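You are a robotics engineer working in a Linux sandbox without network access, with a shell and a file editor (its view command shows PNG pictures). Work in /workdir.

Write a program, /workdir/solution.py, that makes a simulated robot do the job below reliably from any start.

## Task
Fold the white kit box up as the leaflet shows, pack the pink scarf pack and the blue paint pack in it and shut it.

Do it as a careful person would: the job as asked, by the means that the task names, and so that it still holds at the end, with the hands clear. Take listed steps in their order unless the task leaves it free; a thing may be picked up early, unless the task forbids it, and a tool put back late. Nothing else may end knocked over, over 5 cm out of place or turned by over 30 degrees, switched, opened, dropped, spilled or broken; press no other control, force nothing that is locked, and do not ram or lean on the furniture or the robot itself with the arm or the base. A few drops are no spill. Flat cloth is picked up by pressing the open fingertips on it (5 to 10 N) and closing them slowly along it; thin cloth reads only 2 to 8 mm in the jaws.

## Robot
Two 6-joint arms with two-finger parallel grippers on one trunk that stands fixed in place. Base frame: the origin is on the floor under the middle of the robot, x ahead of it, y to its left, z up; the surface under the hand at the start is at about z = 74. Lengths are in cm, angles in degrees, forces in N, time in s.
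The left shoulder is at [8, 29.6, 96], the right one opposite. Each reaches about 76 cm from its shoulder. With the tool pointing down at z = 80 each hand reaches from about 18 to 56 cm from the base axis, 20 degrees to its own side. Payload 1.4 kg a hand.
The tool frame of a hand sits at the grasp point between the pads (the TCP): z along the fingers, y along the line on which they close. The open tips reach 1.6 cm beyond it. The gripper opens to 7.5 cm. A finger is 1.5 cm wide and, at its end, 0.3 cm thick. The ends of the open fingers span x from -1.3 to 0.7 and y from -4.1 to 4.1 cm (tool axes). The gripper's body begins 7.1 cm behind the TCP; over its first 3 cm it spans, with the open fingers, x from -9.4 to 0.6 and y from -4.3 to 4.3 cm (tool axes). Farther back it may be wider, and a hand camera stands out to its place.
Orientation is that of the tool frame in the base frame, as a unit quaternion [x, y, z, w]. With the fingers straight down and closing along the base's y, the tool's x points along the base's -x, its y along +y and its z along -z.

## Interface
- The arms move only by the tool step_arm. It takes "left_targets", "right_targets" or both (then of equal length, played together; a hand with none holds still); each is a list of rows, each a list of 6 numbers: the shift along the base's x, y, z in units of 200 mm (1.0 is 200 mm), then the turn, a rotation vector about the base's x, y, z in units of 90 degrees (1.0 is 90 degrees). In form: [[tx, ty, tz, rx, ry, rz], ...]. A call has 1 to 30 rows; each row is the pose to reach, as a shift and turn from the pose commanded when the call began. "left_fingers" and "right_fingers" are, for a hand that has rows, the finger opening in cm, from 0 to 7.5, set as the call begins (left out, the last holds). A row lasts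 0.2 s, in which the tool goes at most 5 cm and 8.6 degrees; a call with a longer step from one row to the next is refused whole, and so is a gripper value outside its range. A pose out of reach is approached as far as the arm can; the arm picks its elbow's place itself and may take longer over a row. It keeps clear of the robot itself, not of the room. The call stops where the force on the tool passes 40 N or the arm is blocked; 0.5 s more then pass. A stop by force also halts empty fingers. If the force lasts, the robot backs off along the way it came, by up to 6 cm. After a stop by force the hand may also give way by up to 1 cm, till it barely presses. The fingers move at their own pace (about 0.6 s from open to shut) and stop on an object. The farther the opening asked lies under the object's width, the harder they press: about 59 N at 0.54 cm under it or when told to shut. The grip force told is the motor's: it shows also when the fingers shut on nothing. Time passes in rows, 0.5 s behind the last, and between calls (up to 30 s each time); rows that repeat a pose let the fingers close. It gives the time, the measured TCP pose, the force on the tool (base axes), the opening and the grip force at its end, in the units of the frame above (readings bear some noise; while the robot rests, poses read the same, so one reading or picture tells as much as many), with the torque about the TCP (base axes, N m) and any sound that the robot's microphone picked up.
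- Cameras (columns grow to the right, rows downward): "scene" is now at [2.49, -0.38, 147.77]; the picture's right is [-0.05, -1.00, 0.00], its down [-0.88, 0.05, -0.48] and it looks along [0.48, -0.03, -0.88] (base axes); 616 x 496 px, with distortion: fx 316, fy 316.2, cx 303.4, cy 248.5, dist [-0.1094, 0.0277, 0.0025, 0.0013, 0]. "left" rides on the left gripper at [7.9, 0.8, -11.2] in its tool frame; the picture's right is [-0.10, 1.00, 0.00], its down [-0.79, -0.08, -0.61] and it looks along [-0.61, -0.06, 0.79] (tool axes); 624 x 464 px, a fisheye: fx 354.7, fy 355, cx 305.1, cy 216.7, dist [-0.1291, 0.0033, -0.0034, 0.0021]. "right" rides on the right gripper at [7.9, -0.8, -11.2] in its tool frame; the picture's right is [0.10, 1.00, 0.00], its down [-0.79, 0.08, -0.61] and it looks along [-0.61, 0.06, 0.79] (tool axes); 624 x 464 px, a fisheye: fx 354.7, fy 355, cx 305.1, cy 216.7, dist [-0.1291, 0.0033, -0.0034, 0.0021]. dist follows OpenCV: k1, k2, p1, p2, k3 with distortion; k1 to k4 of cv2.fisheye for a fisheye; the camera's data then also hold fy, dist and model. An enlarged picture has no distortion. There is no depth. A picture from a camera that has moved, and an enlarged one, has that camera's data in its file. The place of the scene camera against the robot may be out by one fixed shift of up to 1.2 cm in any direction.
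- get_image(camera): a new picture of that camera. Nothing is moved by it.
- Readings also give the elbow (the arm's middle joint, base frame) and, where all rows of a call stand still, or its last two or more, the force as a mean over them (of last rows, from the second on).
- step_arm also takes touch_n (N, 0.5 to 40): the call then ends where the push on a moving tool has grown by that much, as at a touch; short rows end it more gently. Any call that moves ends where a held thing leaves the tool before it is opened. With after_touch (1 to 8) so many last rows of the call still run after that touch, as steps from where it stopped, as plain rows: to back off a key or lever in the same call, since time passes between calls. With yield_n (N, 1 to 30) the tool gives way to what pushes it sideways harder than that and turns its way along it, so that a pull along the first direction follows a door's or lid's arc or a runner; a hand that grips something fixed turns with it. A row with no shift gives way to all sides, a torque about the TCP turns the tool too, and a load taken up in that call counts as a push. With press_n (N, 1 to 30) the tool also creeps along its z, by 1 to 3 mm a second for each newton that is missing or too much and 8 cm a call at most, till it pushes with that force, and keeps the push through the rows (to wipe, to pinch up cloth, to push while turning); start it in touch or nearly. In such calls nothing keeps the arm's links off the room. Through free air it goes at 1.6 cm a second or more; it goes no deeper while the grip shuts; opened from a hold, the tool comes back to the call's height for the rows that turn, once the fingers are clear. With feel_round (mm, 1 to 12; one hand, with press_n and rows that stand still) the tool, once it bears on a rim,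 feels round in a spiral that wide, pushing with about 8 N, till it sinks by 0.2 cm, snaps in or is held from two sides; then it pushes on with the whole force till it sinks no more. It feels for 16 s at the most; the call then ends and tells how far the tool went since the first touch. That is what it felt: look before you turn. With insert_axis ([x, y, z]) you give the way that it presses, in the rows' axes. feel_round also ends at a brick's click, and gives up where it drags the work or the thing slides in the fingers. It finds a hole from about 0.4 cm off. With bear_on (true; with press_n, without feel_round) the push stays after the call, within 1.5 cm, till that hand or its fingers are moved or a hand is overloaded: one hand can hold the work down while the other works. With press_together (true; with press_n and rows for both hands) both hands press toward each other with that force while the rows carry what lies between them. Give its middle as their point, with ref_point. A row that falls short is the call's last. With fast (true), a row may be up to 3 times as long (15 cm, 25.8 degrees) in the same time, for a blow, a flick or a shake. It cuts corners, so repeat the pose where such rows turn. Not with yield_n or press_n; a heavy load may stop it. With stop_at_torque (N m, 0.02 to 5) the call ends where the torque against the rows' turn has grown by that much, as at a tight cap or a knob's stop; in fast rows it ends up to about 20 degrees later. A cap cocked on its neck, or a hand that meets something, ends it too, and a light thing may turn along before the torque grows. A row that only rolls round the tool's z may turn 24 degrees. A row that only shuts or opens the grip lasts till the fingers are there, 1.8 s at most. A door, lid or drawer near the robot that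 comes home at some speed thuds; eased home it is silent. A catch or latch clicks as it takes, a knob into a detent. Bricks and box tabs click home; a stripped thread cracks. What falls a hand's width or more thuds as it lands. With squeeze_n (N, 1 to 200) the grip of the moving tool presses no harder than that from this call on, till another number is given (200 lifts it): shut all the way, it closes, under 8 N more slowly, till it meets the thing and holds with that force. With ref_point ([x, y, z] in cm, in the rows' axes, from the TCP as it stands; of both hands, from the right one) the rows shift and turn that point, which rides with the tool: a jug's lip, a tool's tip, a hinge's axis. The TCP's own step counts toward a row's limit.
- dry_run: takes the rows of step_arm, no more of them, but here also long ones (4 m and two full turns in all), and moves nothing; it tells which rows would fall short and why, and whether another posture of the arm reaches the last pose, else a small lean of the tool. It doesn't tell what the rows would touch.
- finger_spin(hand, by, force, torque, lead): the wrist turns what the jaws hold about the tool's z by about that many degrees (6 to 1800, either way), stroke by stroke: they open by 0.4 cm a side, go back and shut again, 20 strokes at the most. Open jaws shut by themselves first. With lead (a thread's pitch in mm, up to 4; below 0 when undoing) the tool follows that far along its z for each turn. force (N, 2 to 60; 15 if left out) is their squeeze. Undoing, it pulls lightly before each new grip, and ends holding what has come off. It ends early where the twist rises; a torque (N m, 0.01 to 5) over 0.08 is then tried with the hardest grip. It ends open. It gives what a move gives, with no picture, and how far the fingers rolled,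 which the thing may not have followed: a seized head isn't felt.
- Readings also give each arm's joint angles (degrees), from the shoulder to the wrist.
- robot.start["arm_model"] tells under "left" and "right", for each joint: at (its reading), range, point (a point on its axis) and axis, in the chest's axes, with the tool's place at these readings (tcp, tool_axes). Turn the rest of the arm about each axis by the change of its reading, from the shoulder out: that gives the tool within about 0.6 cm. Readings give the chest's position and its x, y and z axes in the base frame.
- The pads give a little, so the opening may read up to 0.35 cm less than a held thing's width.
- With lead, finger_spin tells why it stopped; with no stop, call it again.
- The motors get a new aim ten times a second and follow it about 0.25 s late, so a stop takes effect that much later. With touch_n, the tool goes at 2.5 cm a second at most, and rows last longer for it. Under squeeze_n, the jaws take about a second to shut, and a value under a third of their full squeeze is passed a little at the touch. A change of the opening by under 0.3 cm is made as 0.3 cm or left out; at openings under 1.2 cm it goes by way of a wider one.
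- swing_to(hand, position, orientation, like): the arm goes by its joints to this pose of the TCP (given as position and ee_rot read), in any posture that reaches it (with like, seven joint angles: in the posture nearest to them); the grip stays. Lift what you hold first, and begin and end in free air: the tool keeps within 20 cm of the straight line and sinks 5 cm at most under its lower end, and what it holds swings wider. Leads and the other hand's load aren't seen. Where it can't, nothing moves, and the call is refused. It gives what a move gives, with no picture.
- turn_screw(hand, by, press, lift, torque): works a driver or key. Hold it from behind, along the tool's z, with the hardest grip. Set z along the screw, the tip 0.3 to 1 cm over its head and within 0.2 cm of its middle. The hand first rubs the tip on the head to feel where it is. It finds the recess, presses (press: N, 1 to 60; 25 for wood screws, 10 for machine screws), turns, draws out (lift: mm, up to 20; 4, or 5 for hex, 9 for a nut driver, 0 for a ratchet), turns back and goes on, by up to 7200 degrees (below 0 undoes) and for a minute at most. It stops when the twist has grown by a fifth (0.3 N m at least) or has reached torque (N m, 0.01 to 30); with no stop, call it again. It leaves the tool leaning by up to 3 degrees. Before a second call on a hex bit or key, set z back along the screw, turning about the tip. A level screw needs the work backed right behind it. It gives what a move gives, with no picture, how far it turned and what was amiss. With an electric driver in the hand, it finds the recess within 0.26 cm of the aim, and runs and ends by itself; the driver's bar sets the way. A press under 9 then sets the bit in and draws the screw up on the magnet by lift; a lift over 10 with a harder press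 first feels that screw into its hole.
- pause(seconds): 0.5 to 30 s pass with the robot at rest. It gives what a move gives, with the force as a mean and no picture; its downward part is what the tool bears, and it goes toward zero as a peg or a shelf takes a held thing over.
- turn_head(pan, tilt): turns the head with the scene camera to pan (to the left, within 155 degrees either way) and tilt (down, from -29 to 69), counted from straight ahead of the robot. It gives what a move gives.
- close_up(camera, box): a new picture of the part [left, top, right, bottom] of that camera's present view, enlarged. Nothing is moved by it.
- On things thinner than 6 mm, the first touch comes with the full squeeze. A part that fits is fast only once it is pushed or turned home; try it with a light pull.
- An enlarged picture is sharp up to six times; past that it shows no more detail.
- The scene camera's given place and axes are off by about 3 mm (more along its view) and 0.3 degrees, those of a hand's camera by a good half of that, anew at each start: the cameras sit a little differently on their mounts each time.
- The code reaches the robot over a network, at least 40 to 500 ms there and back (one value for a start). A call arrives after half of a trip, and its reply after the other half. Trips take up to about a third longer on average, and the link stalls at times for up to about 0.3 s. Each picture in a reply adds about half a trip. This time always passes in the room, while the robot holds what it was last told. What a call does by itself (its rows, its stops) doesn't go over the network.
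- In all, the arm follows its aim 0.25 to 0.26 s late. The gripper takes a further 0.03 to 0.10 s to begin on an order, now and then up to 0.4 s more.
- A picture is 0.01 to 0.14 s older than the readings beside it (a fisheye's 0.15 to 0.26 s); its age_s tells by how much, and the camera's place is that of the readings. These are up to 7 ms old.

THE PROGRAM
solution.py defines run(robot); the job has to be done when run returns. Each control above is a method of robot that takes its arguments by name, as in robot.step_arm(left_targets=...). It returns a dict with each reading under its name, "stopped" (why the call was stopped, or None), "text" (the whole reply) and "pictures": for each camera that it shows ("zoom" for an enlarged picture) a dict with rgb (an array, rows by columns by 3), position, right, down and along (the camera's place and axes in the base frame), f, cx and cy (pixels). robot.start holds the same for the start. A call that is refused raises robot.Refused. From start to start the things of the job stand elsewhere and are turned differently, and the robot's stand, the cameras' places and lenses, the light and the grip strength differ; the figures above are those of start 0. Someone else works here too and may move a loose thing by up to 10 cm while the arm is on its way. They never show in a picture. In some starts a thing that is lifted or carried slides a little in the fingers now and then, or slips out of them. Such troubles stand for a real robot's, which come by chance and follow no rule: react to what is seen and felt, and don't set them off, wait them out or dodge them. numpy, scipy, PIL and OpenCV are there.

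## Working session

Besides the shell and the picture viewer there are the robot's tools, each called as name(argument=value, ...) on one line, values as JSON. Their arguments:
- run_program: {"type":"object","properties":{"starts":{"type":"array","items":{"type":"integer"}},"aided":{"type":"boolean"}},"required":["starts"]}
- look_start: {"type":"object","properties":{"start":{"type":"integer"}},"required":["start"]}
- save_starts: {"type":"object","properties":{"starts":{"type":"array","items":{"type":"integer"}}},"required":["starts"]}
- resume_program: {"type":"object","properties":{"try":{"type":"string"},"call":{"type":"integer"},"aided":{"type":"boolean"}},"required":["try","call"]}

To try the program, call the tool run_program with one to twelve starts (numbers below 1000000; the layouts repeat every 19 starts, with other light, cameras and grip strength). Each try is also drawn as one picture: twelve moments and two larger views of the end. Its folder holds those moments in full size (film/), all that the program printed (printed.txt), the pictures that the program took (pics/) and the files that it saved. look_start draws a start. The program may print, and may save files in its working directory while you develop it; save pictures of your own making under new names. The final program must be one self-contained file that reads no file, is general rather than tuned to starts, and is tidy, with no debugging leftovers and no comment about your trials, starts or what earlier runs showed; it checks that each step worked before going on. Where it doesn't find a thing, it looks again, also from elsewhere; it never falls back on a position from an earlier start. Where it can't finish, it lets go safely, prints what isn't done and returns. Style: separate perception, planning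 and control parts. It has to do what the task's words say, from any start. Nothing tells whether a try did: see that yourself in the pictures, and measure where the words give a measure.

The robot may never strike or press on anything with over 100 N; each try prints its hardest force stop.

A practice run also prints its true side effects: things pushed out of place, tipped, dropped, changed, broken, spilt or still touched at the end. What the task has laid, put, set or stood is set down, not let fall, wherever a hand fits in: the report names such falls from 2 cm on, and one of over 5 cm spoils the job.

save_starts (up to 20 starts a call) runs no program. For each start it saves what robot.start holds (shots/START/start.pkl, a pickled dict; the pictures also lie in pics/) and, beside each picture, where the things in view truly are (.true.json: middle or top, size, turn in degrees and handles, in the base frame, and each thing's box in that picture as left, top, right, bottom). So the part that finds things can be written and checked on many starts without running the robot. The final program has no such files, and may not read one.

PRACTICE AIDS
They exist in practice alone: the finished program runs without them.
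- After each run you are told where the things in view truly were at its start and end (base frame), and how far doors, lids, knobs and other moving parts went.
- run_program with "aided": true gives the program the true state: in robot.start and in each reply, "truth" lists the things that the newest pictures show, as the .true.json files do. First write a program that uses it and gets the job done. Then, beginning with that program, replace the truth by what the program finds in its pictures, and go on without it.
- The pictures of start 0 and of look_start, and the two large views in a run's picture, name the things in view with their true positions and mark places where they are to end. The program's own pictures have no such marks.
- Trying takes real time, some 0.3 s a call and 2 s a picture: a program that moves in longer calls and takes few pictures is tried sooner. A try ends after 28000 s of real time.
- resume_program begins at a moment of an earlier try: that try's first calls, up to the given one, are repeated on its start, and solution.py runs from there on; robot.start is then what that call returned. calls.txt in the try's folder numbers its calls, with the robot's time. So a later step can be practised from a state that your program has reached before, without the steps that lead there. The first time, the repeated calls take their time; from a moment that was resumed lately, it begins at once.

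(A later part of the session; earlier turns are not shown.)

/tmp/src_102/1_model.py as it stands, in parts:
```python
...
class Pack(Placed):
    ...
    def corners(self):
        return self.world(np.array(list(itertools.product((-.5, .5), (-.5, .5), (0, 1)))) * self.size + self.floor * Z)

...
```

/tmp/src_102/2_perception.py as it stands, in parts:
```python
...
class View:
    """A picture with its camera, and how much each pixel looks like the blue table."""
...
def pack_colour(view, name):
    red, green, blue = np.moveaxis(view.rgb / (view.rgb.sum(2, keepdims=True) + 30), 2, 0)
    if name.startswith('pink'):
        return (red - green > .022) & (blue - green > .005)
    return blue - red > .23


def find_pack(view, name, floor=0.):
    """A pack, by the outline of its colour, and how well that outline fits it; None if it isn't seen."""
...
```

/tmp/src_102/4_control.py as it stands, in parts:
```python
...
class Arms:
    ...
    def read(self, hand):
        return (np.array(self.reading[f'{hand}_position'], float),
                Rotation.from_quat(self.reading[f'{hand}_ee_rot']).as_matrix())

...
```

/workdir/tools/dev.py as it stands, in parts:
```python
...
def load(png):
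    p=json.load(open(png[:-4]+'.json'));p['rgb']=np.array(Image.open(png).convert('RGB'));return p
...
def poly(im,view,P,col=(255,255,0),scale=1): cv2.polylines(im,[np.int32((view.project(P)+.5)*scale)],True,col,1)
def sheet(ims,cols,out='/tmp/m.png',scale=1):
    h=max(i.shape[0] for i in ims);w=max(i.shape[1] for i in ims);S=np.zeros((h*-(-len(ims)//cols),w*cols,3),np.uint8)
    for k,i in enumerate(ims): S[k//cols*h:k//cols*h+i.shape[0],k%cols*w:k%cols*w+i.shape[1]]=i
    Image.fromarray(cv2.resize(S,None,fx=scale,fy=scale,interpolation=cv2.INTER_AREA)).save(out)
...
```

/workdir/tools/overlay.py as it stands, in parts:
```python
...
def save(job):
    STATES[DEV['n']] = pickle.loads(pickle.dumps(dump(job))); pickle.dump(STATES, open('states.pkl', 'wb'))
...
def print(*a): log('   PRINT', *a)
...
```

```bash
cd /workdir && tail -25 runs/103_start50/log.txt | cut -c1-250; grep -n "class PackStep" -A175 src/5_steps.py
```

```text
      [524] r (29.7 -9.3 6.9)(24.9 -3.6 6.9) F (1 -1 -0) box (-0.6 -0.5 0.1) -0 
   PRINT pack the pink scarf pack: the pink scarf pack has been moved; looking again
      [526] r (29.7 -9.4 6.8)(24.9 -3.7 6.8) F (-1 0 0) box (-0.6 -0.5 0.1) -0 
      [527] r (30.7 -10.1 11.6)(25.9 -4.3 11.3) F (-9 4 -2) box (-0.6 -0.5 0.1) -0 
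      [528] r (-22.4 -7.5 22.4)(-15.3 -5.2 22.4) F (0 -3 2) box (-0.6 -0.5 0.1) -0 
[529] 703s    =: at (28.0 -17.8 72.4) err (-0.3 0.7 0.4) WT=73/84
[534] 707s > pack the pink scarf pack right e27 c9 grasp=[0, 30, 0] 
   PRINT pack the pink scarf pack: the pink scarf pack has been moved; looking again
      [537] r (31.8 -7.2 7.5)(27.1 -1.5 7.5) F (-3 1 -0) box (-0.6 -0.5 0.1) -0 
      [538] r (31.9 -7.2 12.7)(27.1 -1.5 12.6) F (-9 4 -1) box (-0.6 -0.5 0.1) -0 
      [540] r (-22.6 -7.5 22.5)(-15.5 -5.3 22.5) F (1 -3 2) box (-0.6 -0.5 0.1) -0 
[541] 714s    =: at (28.0 -17.8 72.4) err (-0.3 0.7 0.4) WT=73/84
[546] 719s > pack the pink scarf pack right e9 c-1 grasp=[0, 15, 0] 
      [548] r (31.9 -7.8 7.5)(27.1 -2.1 7.5) F (-12 7 -1) box (-0.6 -0.5 0.1) -0 
   PRINT pack the pink scarf pack: the pink scarf pack has been moved; looking again
      [550] r (32.1 -7.9 7.6)(27.3 -2.1 7.6) F (4 -2 0) box (-0.6 -0.5 0.1) -0 
      [551] r (33.3 -8.5 12.4)(28.5 -2.8 12.1) F (-0 1 -1) box (-0.6 -0.5 0.1) -0 
      [552] r (-22.5 -7.6 22.6)(-15.4 -5.2 22.6) F (1 -2 2) box (-0.6 -0.5 0.1) -0 
[553] 726s    =: at (28.0 -17.8 72.4) err (-0.3 0.7 0.4) WT=73/84
[558] 730s > pack the pink scarf pack right e13 c8 grasp=[0, 5, -2.5] 
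      [560] r (28.8 -9.1 7.3)(25.1 -2.6 7.3) F (8 -5 0) box (-0.6 -0.5 0.1) -0 
   PRINT pack the pink scarf pack: the pink scarf pack has been moved; looking again
      [562] r (28.8 -9.1 7.6)(25.2 -2.6 7.6) F (-12 5 -1) box (-0.6 -0.5 0.1) -0 
      [563] r (28.8 -9.1 7.7)(25.2 -2.6 7.7) F (-6 3 1) box (-0.6 -0.5 0.1) -0 
   PRINT Stopped: the hands could not be drawn back. Not done: pack the pink scarf pack, pack the blue paint pack, lift the flap, fold the flap up, lift the right wing, fold the right wing up, crease the right wing, crease the right wing, crease the 
524:class PackStep(Step):
525-    """A step in which a pack is taken by its long sides."""
526-    HEIGHT = 6.5
527-
528-    def __init__(self, name):
529-        self.pack = name
530-
531-    def grasp(self, pack, flip, pitch, offset):
532-        return in_world(pack, Pose(offset * heading(flip) + (pack.floor + .45 + .7 * sin(abs(pitch))) * Z, down(flip, pitch)))
533-
534-    def grasps(self, scene, box, pitches, offsets):
535-        """The best grasps (cost, ease, hand, flip, pitch, offset) with which the pack can be taken where it lies."""
536-        pack, best = scene.packs[self.pack], []
537-        points = np.r_[box.rim(1.), scene.loose_points(self.pack)]
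538-        for hand, flip in itertools.product(SIGN, (0, 180)):
539-            grasps = []
540-            for pitch, offset in itertools.product(pitches, offsets):
541-                pose = self.grasp(pack, flip, pitch, offset)
542-                ease = scene.ease(hand, *stacked([pose, raised(pose, self.HEIGHT)])).min()
543-                if ease > FAIR and hand_gap(pose.point, pose.axes, self.spread(pack), points) > 0:
544-                    grasps.append((.25 * abs(pitch) + 2 * abs(offset), ease, hand, flip, pitch, offset))
545-            best += sorted(grasps, key=lambda grasp: grasp[0] - 2 * min(grasp[1], 12))[:5]
546-        return best
547-
548-    def spread(self, pack):
549-        """The opening with which the fingers come down beside a pack."""
550-        return pack.size[1] + 1.2 if pack.floor else 7.4
551-
552-    def take(self, hand, pack, grasp):
553-        hand.travel(raised(grasp, self.HEIGHT), self.spread(pack))
554-        hand.eyes.check_pack(hand.name, pack)
555-        hand.go(grasp, step=2)
556-        hand.go(grasp, 0, squeeze_n=10, wait=7)
557-        self.expect_held(hand, pack)
558-
559-    def expect_held(self, hand, pack):
560-        hand.expect_grip(pack.size[1] - .8, pack.size[1] + .5)
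561-
562-
563-class PutPack(PackStep):
564-    """Sets a pack down in the box."""
565-    HALVES = ([(u, 0, 90) for u in (-3.4, -3.1, -2.8)], [(u, 0, 90) for u in (2.2, 2.5, 2.8, 3.1)],
566-              [(-.5, v, 0) for v in (3.2, 3.6, 4)], [(-.5, -v, 0) for v in (3.2, 3.6, 4)])
567-
568-    def __str__(self):
569-        return f'pack the {self.pack}'
570-
571-    def ways(self, scene, box):
572-        ways, others = [], [pack for name, pack in scene.packed.items() if name != self.pack]
573-        points = np.concatenate([box.local(box.rim(1.))] + [pack.rim() - TABLE * Z for pack in others])
574-        opening = PACK_SIZES[self.pack][1] + .8
575-        grasps = self.grasps(scene, box, range(-10, 36, 5), (0, -2.5, 2.5)) if self.pack in scene.packs else []
576-        for (cost, ease, hand, *grasp), half, half_turn in itertools.product(grasps, self.HALVES, (0, 180)):
577-            slots = [Pack(self.pack, u, v, yaw + half_turn, CARD) for u, v, yaw in half]
578-            poses = [raised(self.grasp(slot, *grasp), -TABLE) for slot in slots if all(packs_apart(slot, other) for other in others)]
579-            gaps = [min(.4, hand_gap(pose.point, pose.axes, opening, points)) + .01 * norm(pose.point) for pose in poses]
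580-            if max(gaps, default=-1) > 0:
581-                pose = poses[np.argmax(gaps)]
582-                ways.append(Way(hand, [pose, raised(pose, self.HEIGHT)], cost - 10 * max(gaps) + 3 * abs(sin(half[0][2])),
583-                                pose.point, opening, grasp=grasp, limit=ease))
584-        return ways
585-
586-    def outcome(self, progress):
587-        return progress._replace(packed=progress.packed | {self.pack})
588-
589-    def perform(self, eyes, way):
590-        scene, table = eyes.scene, Placed(0, 0, 0)
591-        pack, hand = scene.packs[self.pack], Hand(eyes, way.hand, table)
592-        grasp = in_frame(table, self.grasp(pack, *way.grasp))
593-        self.take(hand, pack, grasp)
594-        scene.carried = pack
595-        try:
596-            hand.go(raised(grasp, self.HEIGHT), step=2)
597-            hand.frame = scene.box
598-            hand.approach(way.poses[1], None)
599-            self.expect_held(hand, pack)
600-            hand.go(way.poses[0], step=1.5)
601-        except Retry:
602-            if hand.opening() > pack.size[1] - .8:
603-                hand.frame = table
604-                hand.travel(raised(grasp, self.HEIGHT))
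605-                hand.go(grasp, step=1.5)
606-            raise
607-        finally:
608-            scene.carried = None
609-        hand.grip(way.opening)
610-        hand.go(raised(way.poses[0], self.HEIGHT), step=2)
611-
612-
613-class DrawPack(PackStep):
614-    """Draws a pack over the table: to where it is easier to grasp, or off some needed points.
615-
616-    Where the fingers do not reach round it, they are shut and pressed on it.
617-    """
618-    PUSH, DRAG, RADIUS = 4, 1.8, 6.5
619-
620-    def __init__(self, name, needed=None):
621-        super().__init__(name)
622-        self.needed = needed
623-
624-    def __str__(self):
625-        return f'draw the {self.pack} ' + ('nearer' if self.needed is None else 'aside')
626-
627-    def room(self, centres, points):
628-        """Room between a pack at these places, however it is turned, and the points."""
629-        return cKDTree(points[:, :2]).query(centres[..., :2])[0] - self.RADIUS
630-
631-    def handiness(self, scene, centres, yaw):
632-        """How easily a pack could be grasped at these places."""
633-        best = np.full(len(centres), -99.)
634-        for hand, flip, pitch in itertools.product(SIGN, (0, 180), (0, 10, 20)):
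635-            axes = down(np.full(len(centres), yaw + flip), pitch)
636-            ease = np.minimum(*(scene.ease(hand, centres + up * Z - axes @ TIP, axes) for up in (.6, 7)))
637-            best = np.maximum(best, np.minimum(ease, 16) - .2 * pitch)
638-        return best
639-
640-    def shifts(self, scene, box, pack):
641-        """The useful and free straight paths for the pack, best first, with their costs and how handy it lies after them."""
642-        shifts = np.array([far * heading(bearing) for far, bearing in itertools.product(range(4, 25, 2), range(0, 360, 10))])
643-        stops = pack.origin + shifts[:, None] * np.linspace(0, 1, 6)[:, None]
644-        room = np.minimum(self.room(stops, np.r_[box.rim(), scene.loose_points(self.pack)]), -outside(scene.table, stops) - 5)
645-        if scene.leaflet:
646-            room = np.minimum(room, scene.leaflet.gap(stops) - self.RADIUS)
647-        values = self.handiness(scene, stops[:, -1], pack.yaw)
648-        costs = .3 * norm(shifts) + 2 * np.maximum(0, 2 - room[:, -1])
649-        if self.needed is None:
650-            now = self.handiness(scene, pack.origin[None], pack.yaw)
651-            costs, useful = costs - values, (values > now + 3) & (now <= GOOD)
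652-        else:
653-            useful = (self.room(stops[:, -1], self.needed) > 2) & (self.room(pack.origin, self.needed) < 2)
654-        usable = np.flatnonzero(useful & (room.min(1) >= np.minimum(room[:, 0] - .3, 0)))
655-        return [(shifts[k], costs[k], values[k]) for k in usable[np.argsort(costs[usable])]]
656-
657-    def presses(self, pack, shift):
658-        """Holds (cost, hand, pose) of shut fingers: on the end that leads, or hooked over the long edge that trails."""
659-        along, across = (axis * np.sign(axis @ shift) for axis in pack.axes.T[:2])
660-        for hand, pitch, spin in itertools.product(SIGN, range(0, 65, 8), (0, -45, 45, -90, 90)):
661-            bearing = atan(*(pack.origin - shoulder(hand))[1::-1])
662-            if along @ unit(shift) > cos(45) and pitch <= 40:
663-                point = 3 * along
664-            elif across @ unit(shift) > cos(35) and across @ heading(bearing) < -.6 and pitch >= 32:
665-                point = .9 * heading(bearing) - .7 * across - shift / (shift @ across) * pack.size[1] / 2
666-            else:
667-                continue
668-            yield (18 + .1 * pitch + .03 * abs(spin) + .4 * norm(shift), hand,
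669-                   Pose(pack.origin + point + (pack.size[2] + .2) * Z, down(bearing, pitch) @ rot(Z, spin)))
670-
671-    def ways(self, scene, box):
672-        ways, pack = [], scene.packs[self.pack]
673-        things, shifts = np.r_[box.rim(1.), scene.loose_points(self.pack)], self.shifts(scene, box, pack)
674-        grasps = [(cost, hand, self.grasp(pack, *grasp))
675-                  for cost, _, hand, *grasp in self.grasps(scene, box, range(0, 49, 8), (0, -2, -3.5))] if shifts else []
676-        presses = [[(path, press, 0) for press in self.presses(pack, path[0])] for path in shifts[:60]]
677-        holds = sum(list(filter(None, presses))[:10], [(path, grasp, self.spread(pack)) for path in shifts[:12] for grasp in grasps])
678-        for (shift, cost, value), (effort, hand, start), opening in holds:
679-            goal = start._replace(point=start.point + shift)
680-            poses = [raised(goal, 5), goal, raised(start, 5), start]
681-            if (scene.ease(hand, *stacked(poses)).min() > FAIR
682-                    and hand_gap(np.linspace(start.point, goal.point, 4), start.axes, opening, things).min() > .6):
683-                ways.append(Way(hand, [in_frame(box, pose) for pose in poses], 2 * cost + effort, opening=opening,
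684-                                limit=30 if value > GOOD or self.needed is not None else FAIR + 1, shift=shift))
685-        return ways
686-
687-    def rate(self, scene, box, ways, places):
688-        origins, turned = np.c_[places[:, :2], np.full(len(places), TABLE)], rot(Z, places[:, 2])
689-        rims, start = placed(origins, turned, box.local(box.rim()[::3])), scene.packs[self.pack].origin
690-        clear = {shift: self.room(rims, np.linspace(start, start + shift, 8)).min(1) > 1
691-                 for shift in {tuple(way.shift) for way in ways}}
692-        return np.reshape([way.limit * clear[tuple(way.shift)] for way in ways], (len(ways), len(places))).T
693-
694-    def perform(self, eyes, way):
695-        hand, (over, goal, above, start) = Hand(eyes, way.hand, eyes.scene.box), way.poses
696-        pack, points = eyes.scene.packs[self.pack], np.linspace(start.point, goal.point, 6)
697-        if way.opening:
698-            self.take(hand, pack, start)
699-            hand.go([Pose(point + .2 * Z, start.axes) for point in points] + [goal], step=2)
```

```bash
cd /workdir && cat src/4_control.py
```

```text
# ====================================================================================== control

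class Arms:
    """Moves the hands along true poses, allowing for the arms' errors and their softness."""

    def __init__(self, robot, scene):
        self.robot, self.scene, self.reading = robot, scene, robot.start
        self.command = {hand: self.read(hand) for hand in SIGN}
        self.parked, self.adrift = dict.fromkeys(SIGN, False), set()
        self.heard = ''

    def call(self, control, **arguments):
        reply = getattr(self.robot, control)(**arguments)
        if 'left_position' in reply:
            self.reading = reply
        self.heard += ' '.join(line for line in reply['text'].splitlines() if line.startswith('heard'))
        return reply

    def clicks(self):
        return self.heard.count('click')

    def read(self, hand):
        return (np.array(self.reading[f'{hand}_position'], float),
                Rotation.from_quat(self.reading[f'{hand}_ee_rot']).as_matrix())

    def joints(self, hand):
        return inverse(hand, *self.read(hand))

    def opening(self, hand):
        return self.reading[f'{hand}_gripper_width']

    def pose(self, hand):
        """Where the middle of the fingertips truly is."""
        tcp, axes = self.scene.errors[hand].true_pose(self.joints(hand))
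        return Pose(tcp + axes @ TIP, axes)

    def aim(self, hand, pose):
        """The pose to command so that the hand takes this true pose and exerts its force."""
        q = self.scene.errors[hand].joints_for(pose.point - pose.axes @ pose.at, pose.axes)
        if joint_margin(q) < -3:
            raise Retry('a pose is out of reach')
        return forward(hand, np.clip(give(hand, q, pose.force, pose.at)[0], JOINT_MIN + .5, JOINT_MAX - .5))[:2]

    def rows(self, paths, step, swing):
        """Cuts the hands' paths into rows of at most so many cm and degrees."""
        paths = {hand: [self.command[hand]] + path for hand, path in paths.items()}
        rows = {hand: [] for hand in paths}
        for k in range(1, len(next(iter(paths.values())))):
            moves = {hand: (path[k][0] - path[k - 1][0], turn_vector(path[k][1] @ path[k - 1][1].T))
                     for hand, path in paths.items()}
            count = int(max(max(norm(shift) / step, norm(spin) / swing) for shift, spin in moves.values()) + .9999)
            for (hand, (shift, spin)), share in itertools.product(moves.items(), np.linspace(0, 1, max(count, 1) + 1)[1:]):
                rows[hand].append((paths[hand][k - 1][0] + share * shift, turn(share * spin) @ paths[hand][k - 1][1]))
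        return rows

    def play(self, paths, openings=None, step=4., swing=8., wait=0, **options):
        """Plays commanded poses for one or both hands; `wait` rows more let the fingers close."""
        rows = {hand: path + path[-1:] * wait for hand, path in self.rows(paths, step, swing).items()}
        fingers = {f'{hand}_fingers': float(np.clip(opening, 0, 7.5))
                   for hand, opening in (openings or {}).items() if opening is not None}
        self.parked.update(dict.fromkeys(paths, False))
        for first in range(0, len(next(iter(rows.values()))), 20):
            targets = {f'{hand}_targets': [
                np.r_[(tcp - self.command[hand][0]) / 20, turn_vector(axes @ self.command[hand][1].T) / 90].tolist()
                for tcp, axes in path[first:first + 20]] for hand, path in rows.items()}
            reply = self.call('step_arm', **targets, **fingers, **options)
            short = [hand for hand in SIGN if reply['stopped'] or f'{hand} hand out of reach' in reply['text']]
            self.command.update({hand: path[first:first + 20][-1] for hand, path in rows.items()})
            self.command.update({hand: self.read(hand) for hand in short})
            if short:
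                self.adrift.update(short)
                for hand in short:
                    with suppress(self.robot.Refused):
                        self.settle(hand)
                return reply['stopped'] or 'out of reach'
        return None

    def move(self, paths, openings=None, frame=None, **options):
        """Moves hands along lists of true poses, given in a frame or else in the base frame."""
        paths = {hand: [self.aim(hand, in_world(frame, pose) if frame else pose) for pose in path]
                 for hand, path in paths.items()}
        holding = {hand: [self.command[hand]] for hand in SIGN if hand not in paths and not self.parked[hand]}
        stop = self.play(paths, openings, **options)
        for again in (False, True):
            turned = stop and 'left the' in stop and not self.scene.carried        # a panel has turned in the fingers
            if turned or stop and 'force' in stop and not again:                   # or a fingertip has snagged for a moment
                if holding:
                    self.play(holding, step=2)
                lead = next(iter(paths))
                tcp, axes = self.command[lead]
                nearest = int(np.argmin([norm(p - tcp) + norm(turn_vector(a @ axes.T)) / 10 for p, a in paths[lead]]))
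                stop = self.play({hand: path[nearest:] for hand, path in paths.items()}, openings, **options)
        if stop and (stop != 'out of reach' or any(
                norm(self.command[hand][0] - path[-1][0]) > 1.5 for hand, path in paths.items())):
            raise Retry(stop)

    def grip(self, hand, opening, squeeze=200, wait=2):
        self.play({hand: [self.command[hand]]}, {hand: opening}, wait=wait, squeeze_n=squeeze)

    def relax(self, hand):
        """Stops pressing."""
        self.play({hand: [self.read(hand)]}, step=1)

    def travel(self, hand, pose, opening=None, least_room=-.3):
        """Takes a hand through free air to a true pose."""
        goal = inverse(hand, *self.aim(hand, pose))
        start = np.clip(inverse(hand, *self.command[hand]), JOINT_MIN, JOINT_MAX)
        other = balls(forward(OTHER[hand], self.joints(OTHER[hand])))
        width = self.opening(hand) if opening is None else opening
        path, room = self.scene.route(hand, start, goal, width, other, self.scene.carried)
        if room < least_room:
            raise Retry('no clear path')
        stop = self.play({hand: list(zip(*forward(hand, path)[:2]))}, {hand: opening}, step=4.8, swing=8.4)
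        if stop and (stop != 'out of reach' or norm(self.command[hand][0] - forward(hand, goal).tcp) > 1.5):
            raise Retry(stop)

    def park(self, hand):
        """Parks a hand; after a stop, when the command is known only roughly, it is given anew as a whole pose."""
        if not self.parked[hand]:
            self.travel(hand, PARK[hand], least_room=-2.5)
            self.parked[hand] = True
        if hand in self.adrift:
            self.settle(hand)

    def settle(self, hand):
        """Gives a hand's command anew as a whole pose, since after a stop it is known only roughly."""
        tcp, axes = self.command[hand]
        self.call('swing_to', hand=hand, position=tcp.tolist(), orientation=Rotation.from_matrix(axes).as_quat().tolist(),
                  like=self.reading[f'{hand}_joint angles'])
        self.adrift.remove(hand)

    def withdraw(self, hand):
        """Lets go, stands the hand as upright as can be about its fingertips, lifts it and parks it."""
        if not self.parked[hand]:
            self.relax(hand)
            if .08 < self.opening(hand) < 6:
                self.grip(hand, self.opening(hand) + 2.5)
            point, axes = self.pose(hand)[:2]
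            upright = unit(np.cross(axes[:, 2], -Z)) * np.degrees(np.arccos(np.clip(-axes[2, 2], -1, 1)))
            for rise, share in itertools.product((8, 5, 3), (1, .7, .4, 0)):
                poses = [Pose(point + up * Z, turn(share * upright) @ axes) for up in (1.5, rise)]
                if point[2] + rise < TABLE + 14 and self.scene.ease(hand, *stacked(poses)).min() > 0:
                    self.play({hand: [self.aim(hand, pose) for pose in poses]}, step=1.5, swing=6)
                    break
        self.park(hand)


class Eyes:
    """Takes pictures and keeps the scene up to date."""
    HEAD_POSES = ((-8, 62), (-30, 58), (15, 58))

    def __init__(self, arms):
        self.arms, self.scene = arms, arms.scene
        self.correction, self.white, self.wide = np.zeros(6), {}, None

    def view(self, picture, camera='scene'):
        if camera != 'scene':
            view = View(picture, white=self.white.get(camera))
        else:
            shadows = np.concatenate([arm_shadow(hand, self.arms.joints(hand)) for hand in SIGN])
            view = View(picture, shadows, self.white.get(camera))
            view.shift(self.correction, view.position)
        self.white.setdefault(camera, view.white)
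        return view

    def whole(self):
        self.wide = self.view(self.arms.call('get_image', camera='scene')['pictures']['scene'])
        return self.wide

    def zoom(self, points, margin=3.):
        """An enlarged scene picture that holds these points."""
        points = points[points[:, 0] > min(CHEST_FRONT + 2, points[:, 0].max() - 5)]
        pixels = self.wide.project(np.r_[points + margin * heading(45) * 1.4, points - margin * heading(45) * 1.4])
        size = np.array(self.wide.table.shape[::-1])
        half = size / 2 * np.clip((np.ptp(pixels, axis=0) / size).max(), 1 / 6, 1)
        middle = np.clip((pixels.min(0) + pixels.max(0)) / 2, half, size - half)
        window = [int(k) for k in np.r_[middle - half, middle + half]]
        return self.view(self.arms.call('close_up', camera='scene', box=window)['pictures']['zoom'])

    def from_hand(self, hand):
        """A picture from a hand's camera, placed where that camera truly is."""
        view = self.view(self.arms.call('get_image', camera=hand)['pictures'][hand], hand)
        (tcp, axes), error, true = self.arms.read(hand), self.scene.errors[hand], self.arms.pose(hand)
        true_tcp, true_axes = true.point + true.axes @ (error.camera_shift - TIP), true.axes @ error.camera_turn
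        view.shift(np.r_[true_tcp - tcp, turn_vector(true_axes @ axes.T)], tcp)
        return view, true_tcp, true_axes

    def search_box(self, box, yaws, reach, panels=None):
        """Seeks a box folded like this one within reach of it, judging by these panels."""
        top = TopView(self.whole())
        table = self.scene.table or top.borders([])
        if table is None:
            return None
        places, best = search_box(top, table, box, yaws, reach), None
        for _ in range(2):
            fits = [fit_box(top.view, place, (), (2, 1.5, 1, .6), panels) for place in places]
            best = max(fits, key=lambda fit: certainty(top.view, fit, panels))
            places = [best] + [box.at(best.x + x, best.y + y, best.yaw + yaw)
                               for x, y, yaw in itertools.product((-2, 2), (-1.5, 1.5), (-5, 5))]
        return best if certainty(top.view, best, panels) > .25 else None

    def survey(self):
        """Finds the blank, the table, the leaflet and the packs, and the scene camera's own error."""
        scene = self.scene
        for pan, tilt in self.HEAD_POSES:
            self.arms.call('turn_head', pan=pan, tilt=tilt)
            scene.box = self.search_box(Box(0, 0, 0), range(-180, 180, 4), np.inf)
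            if scene.box:
                break
        else:
            raise Trouble('the blank was not found')
        view = self.zoom(scene.box.rim())
        for reaches in ((1, .6), (.4, .3), (.2, .2)):
            scene.box = fit_box(view, scene.box, reaches=reaches)
            motion, scene.box = fit_scene_camera(view, scene.box, self.correction, reaches[-1])
            self.correction = self.correction + motion
        self.look_round()

    def look_round(self):
        """Finds the table's borders, the leaflet and the packs that are not packed yet."""
        scene, top = self.scene, TopView(self.whole())
        if scene.table is None:
            scene.table = top.borders(scene.box.outlines())
        scene.leaflet = find_leaflet(top, scene.table, scene.box, scene.leaflet)
        for name in set(PACK_SIZES) - set(scene.packed):
            pack, fit = find_pack(top.view, name)
            if pack and (fit > .7 or name not in scene.packs):
                scene.packs[name] = pack

    def calibrate(self, hand):
        """Learns an arm's errors from its camera's pictures of the blank."""
        arms, scene, sightings = self.arms, self.scene, []
        picture, (tcp, axes) = arms.call('get_image', camera=hand)['pictures'][hand], arms.read(hand)
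        camera = (np.array(picture['position']) - tcp) @ axes, np.array(picture['along']) @ axes
        for pose in scene.viewpoints(hand, camera, 14):
            try:
                arms.travel(hand, pose, 7.5)
            except Retry:
                continue
            view, tcp, axes = self.from_hand(hand)
            sighting = sight_hand(view, scene.box, arms.joints(hand), tcp, axes, 3 if len(sightings) > 2 else 7.5)
            if sighting:
                sightings.append(sighting)
            if sighting and len(sightings) in (1, 3, 7):
                scene.errors[hand], _ = fit_arm(hand, sightings)
        arms.park(hand)
        if len(sightings) < 7:
            return False
        scene.errors[hand], misfits = fit_arm(hand, sightings)
        return np.median(misfits) < 5

    def relocate(self, box, steady):
        """Finds the box's place by these panels, where it was or else round about."""
        def closely(box):
            view = self.zoom(box.rim())
            found = fit_box(view, box, reaches=(1.5, 1, .6, .3), panels=steady)
            return certainty(view, found, steady), view, found

        sightings = [closely(box)]
        for (pan, tilt), reach in zip(self.HEAD_POSES[1:] + self.HEAD_POSES[:1], (18, 24, 30)):
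            if sightings[0][0] < .8:
                other = self.search_box(box, np.arange(box.yaw - 60, box.yaw + 61, 4), reach, steady)
                sightings += [closely(other)] if other else []
            sureness, view, found = max(sightings, key=lambda sighting: sighting[0])
            if sureness > .35:
                return view, found
            self.arms.call('turn_head', pan=pan, tilt=tilt)
        raise Trouble('the box was lost from sight')

    def look(self, box, doubts=()):
        """Measures the box, expected to be like this one; doubts are lists of angles among which to search."""
        scene = self.scene
        moved = {k for candidates in doubts for name in candidates[0] for k in carried_by(name)}
        view, box = self.relocate(box, [k for k in range(len(NAMES)) if k not in moved])
        for candidates in doubts:
            box = scan_creases(view, box, candidates)
        free = [name for name in NAMES[1:] if not (scene.locked and name in LOCKED)]
        box = fit_box(view, box, free, (.4, .3, .2))
        for name in free:
            share, count = match(view, box, [NAMES.index(name)])
            if share < .3 and count > 10 and name not in ('wall top', 'inner wall'):
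                box = fit_box(view, scan_creases(view, box, angles_of(name), margin=6), [name], (.3, .2))
        scene.box = box

    def check_box(self, hand):
        """Makes sure that the box is still where it was seen."""
        box = self.scene.box
        view = self.zoom(box.rim())
        if match(view, box)[1] < 60:
            view = self.from_hand(hand)[0]
        found = fit_box(view, box, reaches=(.5, .3))
        share, count = match(view, found)
        if count > 25 and (share < .45 or norm(found.rim() - box.rim()).mean() > .45):
            raise Retry('the box has been moved')

    def check_pack(self, hand, pack):
        """Makes sure that a pack under a hand is still where it was seen."""
        if not shows_pack(self.from_hand(hand)[0], pack):
            raise Retry(f'the {pack.name} has been moved')

    def look_at_packs(self):
        """Finds the packs, and tells those that lie well in the box from those that are loose."""
        scene, found = self.scene, {}
        for name in PACK_SIZES:
            for pan, tilt in self.HEAD_POSES[1:] + self.HEAD_POSES[:1]:
                pack, _ = find_pack(self.whole(), name)
                if pack:
                    break
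                self.arms.call('turn_head', pan=pan, tilt=tilt)
            else:
                raise Trouble(f'the {name} was not found')
            inside = abs(scene.box.local(pack.origin)[:2]).max() < HALF_DEPTH
            found[name] = find_pack(self.zoom(pack.corners()), name, CARD * inside)[0] or pack
        stowed = [Pack(name, *scene.box.local(pack.origin)[:2], pack.yaw - scene.box.yaw, pack.floor) for name, pack in found.items()]
        stowed = [pack for pack in stowed if well_packed(pack, slack=.6)]
        scene.packed = {pack.name: pack for pack in stowed if len(stowed) == len(found) or in_one_half(pack)}
        scene.packs = {name: pack for name, pack in found.items() if name not in scene.packed}


class Hand:
    """One hand at work in a frame."""

    def __init__(self, eyes, name, frame):
        self.eyes, self.arms, self.name, self.frame = eyes, eyes.arms, name, frame

    def opening(self):
        return self.arms.opening(self.name)

    def tip(self):
        return self.frame.local(self.arms.pose(self.name).point)

    def travel(self, pose, opening=None):
        self.arms.travel(self.name, in_world(self.frame, pose), opening)

    def approach(self, pose, opening):
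        """Comes to a pose over the box and, unless the other hand holds it, looks whether the box is still there."""
        self.travel(pose, opening)
        if self.arms.parked[OTHER[self.name]]:
            self.eyes.check_box(self.name)

    def go(self, poses, opening=None, **options):
        self.arms.move({self.name: [poses] if isinstance(poses, Pose) else poses}, {self.name: opening},
                       self.frame, **options)

    def grip(self, opening, squeeze=200, wait=2):
        self.arms.grip(self.name, opening, squeeze, wait)

    def expect_grip(self, least, most):
        if self.opening() > most:
            self.dwell(1)
        if not least <= self.opening() <= most:
            raise Retry(f'the {self.name} fingers read {self.opening():.2f} cm')

    def dwell(self, seconds=8):
        """Holds a crease bent, so that it takes more of the bend."""
        self.arms.call('pause', seconds=seconds)

    def park(self):
        self.arms.park(self.name)
```

```bash
cd /workdir && grep -n "def shows_pack" -B45 -A22 src/2_perception.py; ls runs/103_start50/pics | tail -12; tail -12 runs/103_start50/calls.txt | cut -c1-300
```

```text
349-    if not len(poses):
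350-        return before
351-    best = poses[np.concatenate([score(part) for part in np.array_split(poses, 20)]).argmax()]
352-    poses = best + np.array(list(itertools.product(np.arange(-1.5, 1.6, .25), np.arange(-1.5, 1.6, .25), range(-4, 5))))
353-    scores = score(poses)
354-    return Leaflet(*poses[scores > scores.max() - .2].mean(0)) if scores.max() > least else before
355-
356-
357-def pack_colour(view, name):
358-    red, green, blue = np.moveaxis(view.rgb / (view.rgb.sum(2, keepdims=True) + 30), 2, 0)
359-    if name.startswith('pink'):
360-        return (red - green > .022) & (blue - green > .005)
361-    return blue - red > .23
362-
363-
364-def find_pack(view, name, floor=0.):
365-    """A pack, by the outline of its colour, and how well that outline fits it; None if it isn't seen."""
366-    size, mask = PACK_SIZES[name], pack_colour(view, name)
367-    rows, columns = np.nonzero(ndimage.binary_opening(mask, np.ones((2, 2))))
368-    if len(rows) < 20:
369-        return None, 0.
370-    grid = np.dstack([np.moveaxis(np.mgrid[5:95:.25, -60:60:.25], 0, -1), np.full((360, 480), TABLE + floor + size[2] / 2)])
371-    coloured = (sample(np.float32(mask), view.project(grid)) > .5) & view.sees(grid, 0)
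372-    labels, count = ndimage.label(ndimage.binary_closing(coloured, iterations=3))
373-    if not count:
374-        return None, 0.
375-    patch = grid[labels == np.bincount(labels.ravel())[1:].argmax() + 1]
376-    (x, y), (a, b), yaw = cv2.minAreaRect(np.float32(patch[:, :2]))
377-    region = cv2.convexHull(np.float32(view.project(patch)))
378-    near = np.array([cv2.pointPolygonTest(region, (float(c), float(r)), True) > -2 for c, r in zip(columns, rows)])
379-    if near.sum() < 20:
380-        return None, 0.
381-    seen = cv2.convexHull(np.float32(np.c_[columns, rows][near]))
382-
383-    def misfit(pose):
384-        outline = cv2.convexHull(np.float32(view.project(Pack(name, *pose[:2], 10 * pose[2], floor).corners())))
385-        common = cv2.intersectConvexConvex(outline, seen)[0]
386-        return 1 - common / (cv2.contourArea(outline) + cv2.contourArea(seen) - common)
387-
388-    start = np.array([x, y, (yaw + 90 * (b > a)) / 10])
389-    best = minimize(misfit, start, method='Nelder-Mead',
390-                    options={'initial_simplex': start + np.r_[np.zeros((1, 3)), .4 * np.eye(3)], 'xatol': .01})
391-    return Pack(name, *best.x[:2], 10 * best.x[2], floor), 1 - best.fun
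392-
393-
394:def shows_pack(view, pack, slack=1.2):
395-    """Whether the pack's colour lies where the pack should be, as far as dark fingers don't hide it, and ends there."""
396-    steps = np.arange(-16, 16, .25)
397-    points = pack.world(np.array(list(itertools.product(steps, steps, [pack.floor + pack.size[2]]))))
398-    points = points[view.sees(points)]
399-    pixels, rays = view.project(points), points - view.position
400-    beyond = np.minimum(*((abs(pack.local(points - rays / rays[:, 2:] * depth)[:, :2]) - pack.size[:2] / 2).max(1)
401-                          for depth in (0, pack.size[2])))
402-    patches = ndimage.label(ndimage.binary_opening(pack_colour(view, pack.name), iterations=2))[0][tuple(np.int32(pixels).T[::-1])]
403-    coloured = np.isin(patches, patches[(beyond < 0) & (patches > 0)])
404-    wanted = (beyond < -slack) & (sample(view.rgb.sum(2), pixels) > 170)
405-    if coloured.sum() > 30:
406-        wanted &= outside(half_planes(points[coloured, :2]), points) > 0
407-    return wanted.sum() + (coloured & (beyond > slack)).sum() < 16
408-
409-
410-# ---------------------------------------------------------------------------------- calibration
411-
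412-Sighting = namedtuple('Sighting', 'q tcp axes whitening')
413-
414-
415-def sight_hand(view, box, q, tcp, axes, search):
416-    """The pose of a tool, read off its camera's picture of the box; None if too little of it is seen."""
592_scene.json
592_scene.png
593_scene.json
593_scene.png
594_zoom.json
594_zoom.png
595_scene.json
595_scene.png
596_zoom.json
596_zoom.png
599_right.json
599_right.png
555 1014.0 s get_image
556 1014.4 s close_up
557 1014.8 s get_image
558 1015.1 s close_up
559 1020.2 s step_arm
560 1021.2 s step_arm
561 1021.4 s get_image
562 1022.4 s step_arm
563 1023.3 s step_arm
564 1024.1 s step_arm
565 1025.6 s step_arm
566 1029.3 s step_arm
```

```bash
cd /workdir && ls runs/103_start50/pics | grep right | tail -14; python3 - <<'E'
import glob
from PIL import Image
fs=sorted(glob.glob('runs/103_start50/pics/*_right.png'))[-6:]
W=Image.new('RGB',(624*3,464*2))
for i,f in enumerate(fs): W.paste(Image.open(f),(624*(i%3),464*(i//3)))
W.resize((1404,696)).save('/tmp/m.png'); print(fs)
E
python3 tools/lg.py 103_start50 490 570 | cut -c1-200
```

```text
129_right.json
129_right.png
538_right.json
538_right.png
551_right.json
551_right.png
563_right.json
563_right.png
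574_right.json
574_right.png
587_right.json
587_right.png
599_right.json
599_right.png
['runs/103_start50/pics/538_right.png', 'runs/103_start50/pics/551_right.png', 'runs/103_start50/pics/563_right.png', 'runs/103_start50/pics/574_right.png', 'runs/103_start50/pics/587_right.png', 'runs/103_start50/pics/599_right.png']
== 103_start50
=> @(28 -18 72)
497 pack pink scarf pack R e22 c1 grasp=[0, 20, 0] !! the pink scarf pack has been moved =>
510 pack pink scarf pack R e24 c5 grasp=[0, 15, 0] !! the pink scarf pack has been moved =>
522 pack pink scarf pack R e16 c3 grasp=[0, 10, -2.5] !! the pink scarf pack has been moved =>
534 pack pink scarf pack R e27 c9 grasp=[0, 30, 0] !! the pink scarf pack has been moved =>
546 pack pink scarf pack R e9 c-1 grasp=[0, 15, 0] !! the pink scarf pack has been moved =>
558 pack pink scarf pack R e13 c8 grasp=[0, 5, -2.5] !! the pink scarf pack has been moved !! the hands could not be drawn back. Not done: pack the pink scarf pack
```

View /tmp/m.png

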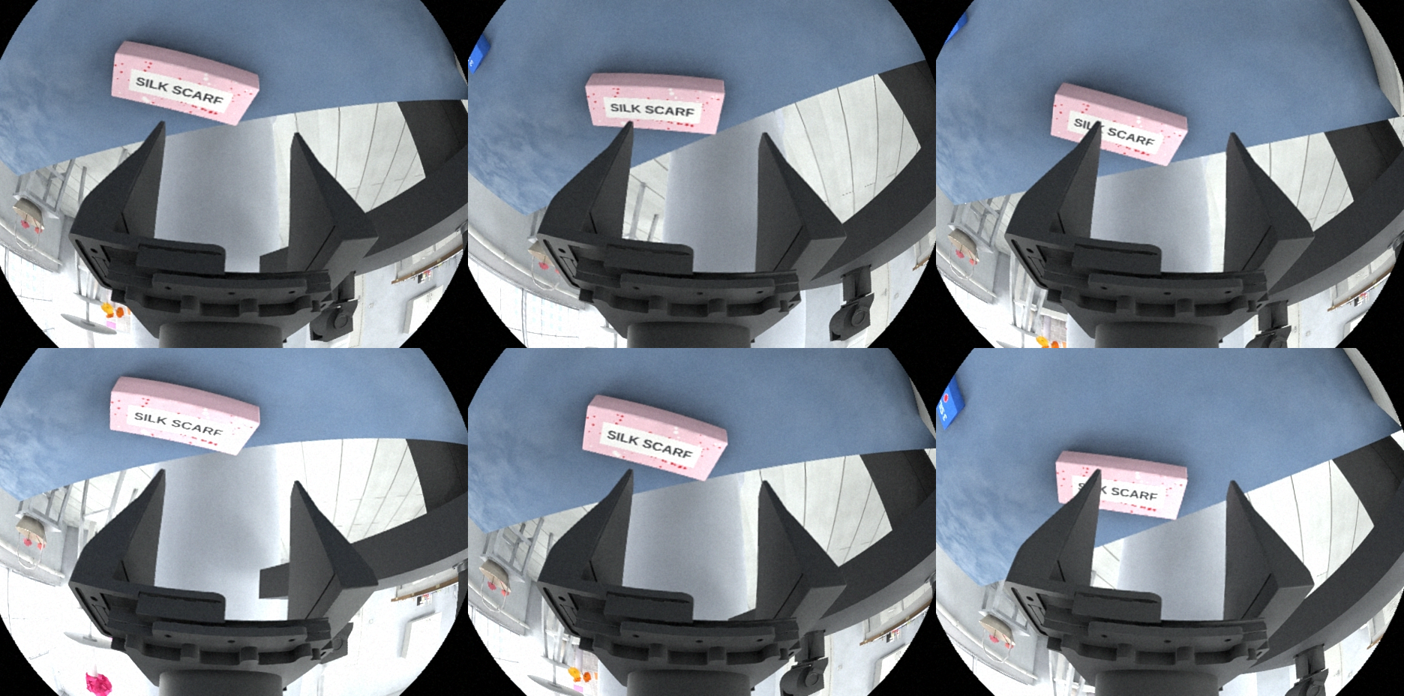

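```bash
cd /workdir && cat tools/dev.py; sed -n 1,75p src/2_perception.py; ls runs/103_start50/pics | tail -40 | tr '\n' ' '; grep -n "pink" runs/103_start50/log.txt | head
```

```text
import glob,json,pickle,time,sys,os
from PIL import Image
for f in sorted(glob.glob('/workdir/src/[0-9]_*.py')): exec(compile(open(f).read(),f,'exec'))
np.set_printoptions(precision=2,suppress=True,linewidth=200)
def load(png):
    p=json.load(open(png[:-4]+'.json'));p['rgb']=np.array(Image.open(png).convert('RGB'));return p
def truth_of(k):
    T={}
    for f in glob.glob(f'/workdir/shots/{k}/pics/*.true.json'):
        t=json.load(open(f));t=t if isinstance(t,list) else t['things']
        T.update({x['name']:x for x in t})
    return T
def draw(view,box,scale=1):
    im=cv2.resize(view.picture['rgb'],None,fx=scale,fy=scale,interpolation=cv2.INTER_CUBIC);e=Edges(view,box)
    for p,a,x in zip(e.pixels,e.agreement(),e.expected() if len(e.points) else []):
        if x or abs(a)>.3: cv2.circle(im,tuple(int(v) for v in (p+.5)*scale),1,(0,200,0) if a>.3 else (255,0,0),-1)
    return im
def poly(im,view,P,col=(255,255,0),scale=1): cv2.polylines(im,[np.int32((view.project(P)+.5)*scale)],True,col,1)
def sheet(ims,cols,out='/tmp/m.png',scale=1):
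    h=max(i.shape[0] for i in ims);w=max(i.shape[1] for i in ims);S=np.zeros((h*-(-len(ims)//cols),w*cols,3),np.uint8)
    for k,i in enumerate(ims): S[k//cols*h:k//cols*h+i.shape[0],k%cols*w:k%cols*w+i.shape[1]]=i
    Image.fromarray(cv2.resize(S,None,fx=scale,fy=scale,interpolation=cv2.INTER_AREA)).save(out)
def short(n): return ''.join(w[0] for w in n.split()).upper()
def looks_of(run):
    run='/workdir/runs/'+run;L=pickle.load(open(run+'/looks.pkl','rb'))
    if not os.path.exists(run+'/hash.pkl'):
        pickle.dump({int(np.array(Image.open(f).convert('RGB')).sum()):f for f in glob.glob(run+'/pics/*zoom.png')},open(run+'/hash.pkl','wb'))
    H=pickle.load(open(run+'/hash.pkl','rb'))
    for l in L: l['png']=H.get(l['hashes'][-1]);l['run']=run[14:]
    return [l for l in L if l['png']]
def view_of(l):
    v=View(load(l['png']),l['arms'],l['white']);v.shift(l['correction'],v.position);return v
def true_box(l): return Box(*l['after'][:3],{n:l['true'][n]['now'] if n in l['true'] else l['after'][3][n] for n in NAMES[1:]})
def scene_of(run,n):
    d=pickle.load(open(f'/workdir/runs/{run}/states.pkl','rb'))[n];s=Scene()
    s.box=Box(*d['box']);s.table=d['table'];s.leaflet=d['leaflet'] and Leaflet(*d['leaflet']);s.locked=d['locked']
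    s.packs={n:Pack(n,*v) for n,v in d['packs'].items()};s.packed={n:Pack(n,*v) for n,v in d['packed'].items()}
    for h in SIGN: vars(s.errors[h]).update(d['errors'][h])
    return s


# =================================================================================== perception

def blueness(rgb):
    return (rgb[..., 2] - rgb[..., 0]) / (rgb.sum(-1) + 30)


def card_colour(rgb):
    """The colour cast of a picture, from the least blue of its brighter pixels."""
    pixels = cv2.GaussianBlur(rgb, (0, 0), 2)[::3, ::3].reshape(-1, 3)
    pixels = pixels[pixels.sum(1) > np.median(pixels.sum(1))]
    colour = np.median(pixels[blueness(pixels) <= np.percentile(blueness(pixels), 20)], 0)
    return colour / colour.mean()


class View:
    """A picture with its camera, and how much each pixel looks like the blue table."""

    def __init__(self, picture, arms=None, white=None):
        self.picture, self.arms = picture, arms
        self.position = np.array(picture['position'], float)
        self.axes = np.array([picture['right'], picture['down'], picture['along']], float)
        rgb = cv2.GaussianBlur(np.float32(picture['rgb']), (0, 0), .7)
        self.white = card_colour(rgb) if white is None else white
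        self.rgb = rgb / self.white
        self.brown = -blueness(cv2.GaussianBlur(self.rgb, (0, 0), .8))
        self.table = np.clip((-self.brown - .045) / .04, 0, 1)
        self.light = np.log(self.rgb[..., 0] + 15)

    def shift(self, motion, about):
        """Moves the camera by a shift and a turn about a point."""
        rotation = turn(motion[3:])
        self.position = rotation @ (self.position - about) + about + motion[:3]
        self.axes = self.axes @ rotation.T

    def project(self, points):
        return self.pixels((points - self.position) @ self.axes.T)

    def pixels(self, rays):
        picture = self.picture
        x, y = (rays[..., k] / np.maximum(rays[..., 2], 1e-3) for k in (0, 1))
        square = x * x + y * y + 1e-12
        if picture.get('model') == 'fisheye':
            angle = np.arctan(np.sqrt(square))
            scale = angle * np.polyval([*picture['dist'][::-1], 1], angle ** 2) / np.sqrt(square)
            x, y = x * scale, y * scale
        elif picture.get('model') == 'radial':
            k1, k2, p1, p2, k3 = picture['dist']
            scale = np.polyval([k3, k2, k1, 1], square)
            x, y = (x * scale + 2 * p1 * x * y + p2 * (square + 2 * x * x),
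                    y * scale + p1 * (square + 2 * y * y) + 2 * p2 * x * y)
        pixels = np.stack([x * picture['f'] + picture['cx'], y * picture.get('fy', picture['f']) + picture['cy']], -1)
        return np.where((square < 3)[..., None], pixels, -1e3)

    def sees(self, points, border=3):
        """Which points are in the picture and not behind the robot."""
        pixels = self.project(points)
        seen = ((pixels > border) & (pixels < np.array(self.table.shape[::-1]) - border)).all(-1)
        if self.arms is not None:
            rays = points - self.position
            ledge = self.position[0] + rays[..., 0] * (CHEST_Z + CHEST_HALF - self.position[2]) / rays[..., 2]
            seen &= (ledge > CHEST_FRONT + .5) | (points[..., 2] > CHEST_Z + CHEST_HALF)
            centres, radii = self.arms[:, :3] - self.position, self.arms[:, 3]
            along = unit(rays) @ centres.T
            seen &= ~((dot(centres, centres) - along ** 2 < radii ** 2) & (along < norm(rays)[..., None])).any(-1)
        return seen


def sample(image, pixels):
    return ndimage.map_coordinates(image, [pixels[..., 1], pixels[..., 0]], order=1, cval=0)


def arm_shadow(hand, q):
    """Balls (x, y, z, radius) that cover what an arm can hide from the scene camera."""
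568_scene.json 568_scene.png 569_scene.json 569_scene.png 570_zoom.json 570_zoom.png 571_scene.json 571_scene.png 572_zoom.json 572_zoom.png 574_right.json 574_right.png 579_zoom.json 579_zoom.png 580_scene.json 580_scene.png 581_scene.json 581_scene.png 582_zoom.json 582_zoom.png 583_scene.json 583_scene.png 584_zoom.json 584_zoom.png 587_right.json 587_right.png 591_zoom.json 591_zoom.png 592_scene.json 592_scene.png 593_scene.json 593_scene.png 594_zoom.json 594_zoom.png 595_scene.json 595_scene.png 596_zoom.json 596_zoom.png 599_right.json 599_right.png 6:   pink scarf pack (41.8 8.7 112.0) ([44.5, 11.6, 75.0], -174.0)
372:[497] 672s > pack the pink scarf pack right e22 c1 grasp=[0, 20, 0] 
374:   PRINT pack the pink scarf pack: the pink scarf pack has been moved; looking again
379:[510] 684s > pack the pink scarf pack right e24 c5 grasp=[0, 15, 0] 
381:   PRINT pack the pink scarf pack: the pink scarf pack has been moved; looking again
386:[522] 696s > pack the pink scarf pack right e16 c3 grasp=[0, 10, -2.5] 
388:   PRINT pack the pink scarf pack: the pink scarf pack has been moved; looking again
393:[534] 707s > pack the pink scarf pack right e27 c9 grasp=[0, 30, 0] 
394:   PRINT pack the pink scarf pack: the pink scarf pack has been moved; looking again
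399:[546] 719s > pack the pink scarf pack right e9 c-1 grasp=[0, 15, 0] 
```

```bash
cd /workdir && cat > /tmp/a.py <<'E'
exec(open('/workdir/tools/dev.py').read())
d=pickle.load(open('runs/103_start50/states.pkl','rb'))[497]
ims=[]
for f in ('592_scene','594_zoom'):
    v=View(load(f'runs/103_start50/pics/{f}.png'),None,d['white']['scene'])
    im=v.picture['rgb'].copy(); p,fit=find_pack(v,'pink scarf pack'); print(p.x,p.y,p.yaw,fit,v.white)
    m=pack_colour(v,'pink scarf pack'); poly(im,v,p.corners())
    ims+=[im,np.uint8(np.dstack([m]*3)*255)]
sheet(ims,2)
E
python3 /tmp/a.py
```

```text
41.993822224934064 8.852477889736988 112.54901821019033 0.0543946656394646 [1. 1. 1.]
41.660501139121195 8.791798895644984 112.1231502613125 0.1799402435973364 [1. 1. 1.]
```

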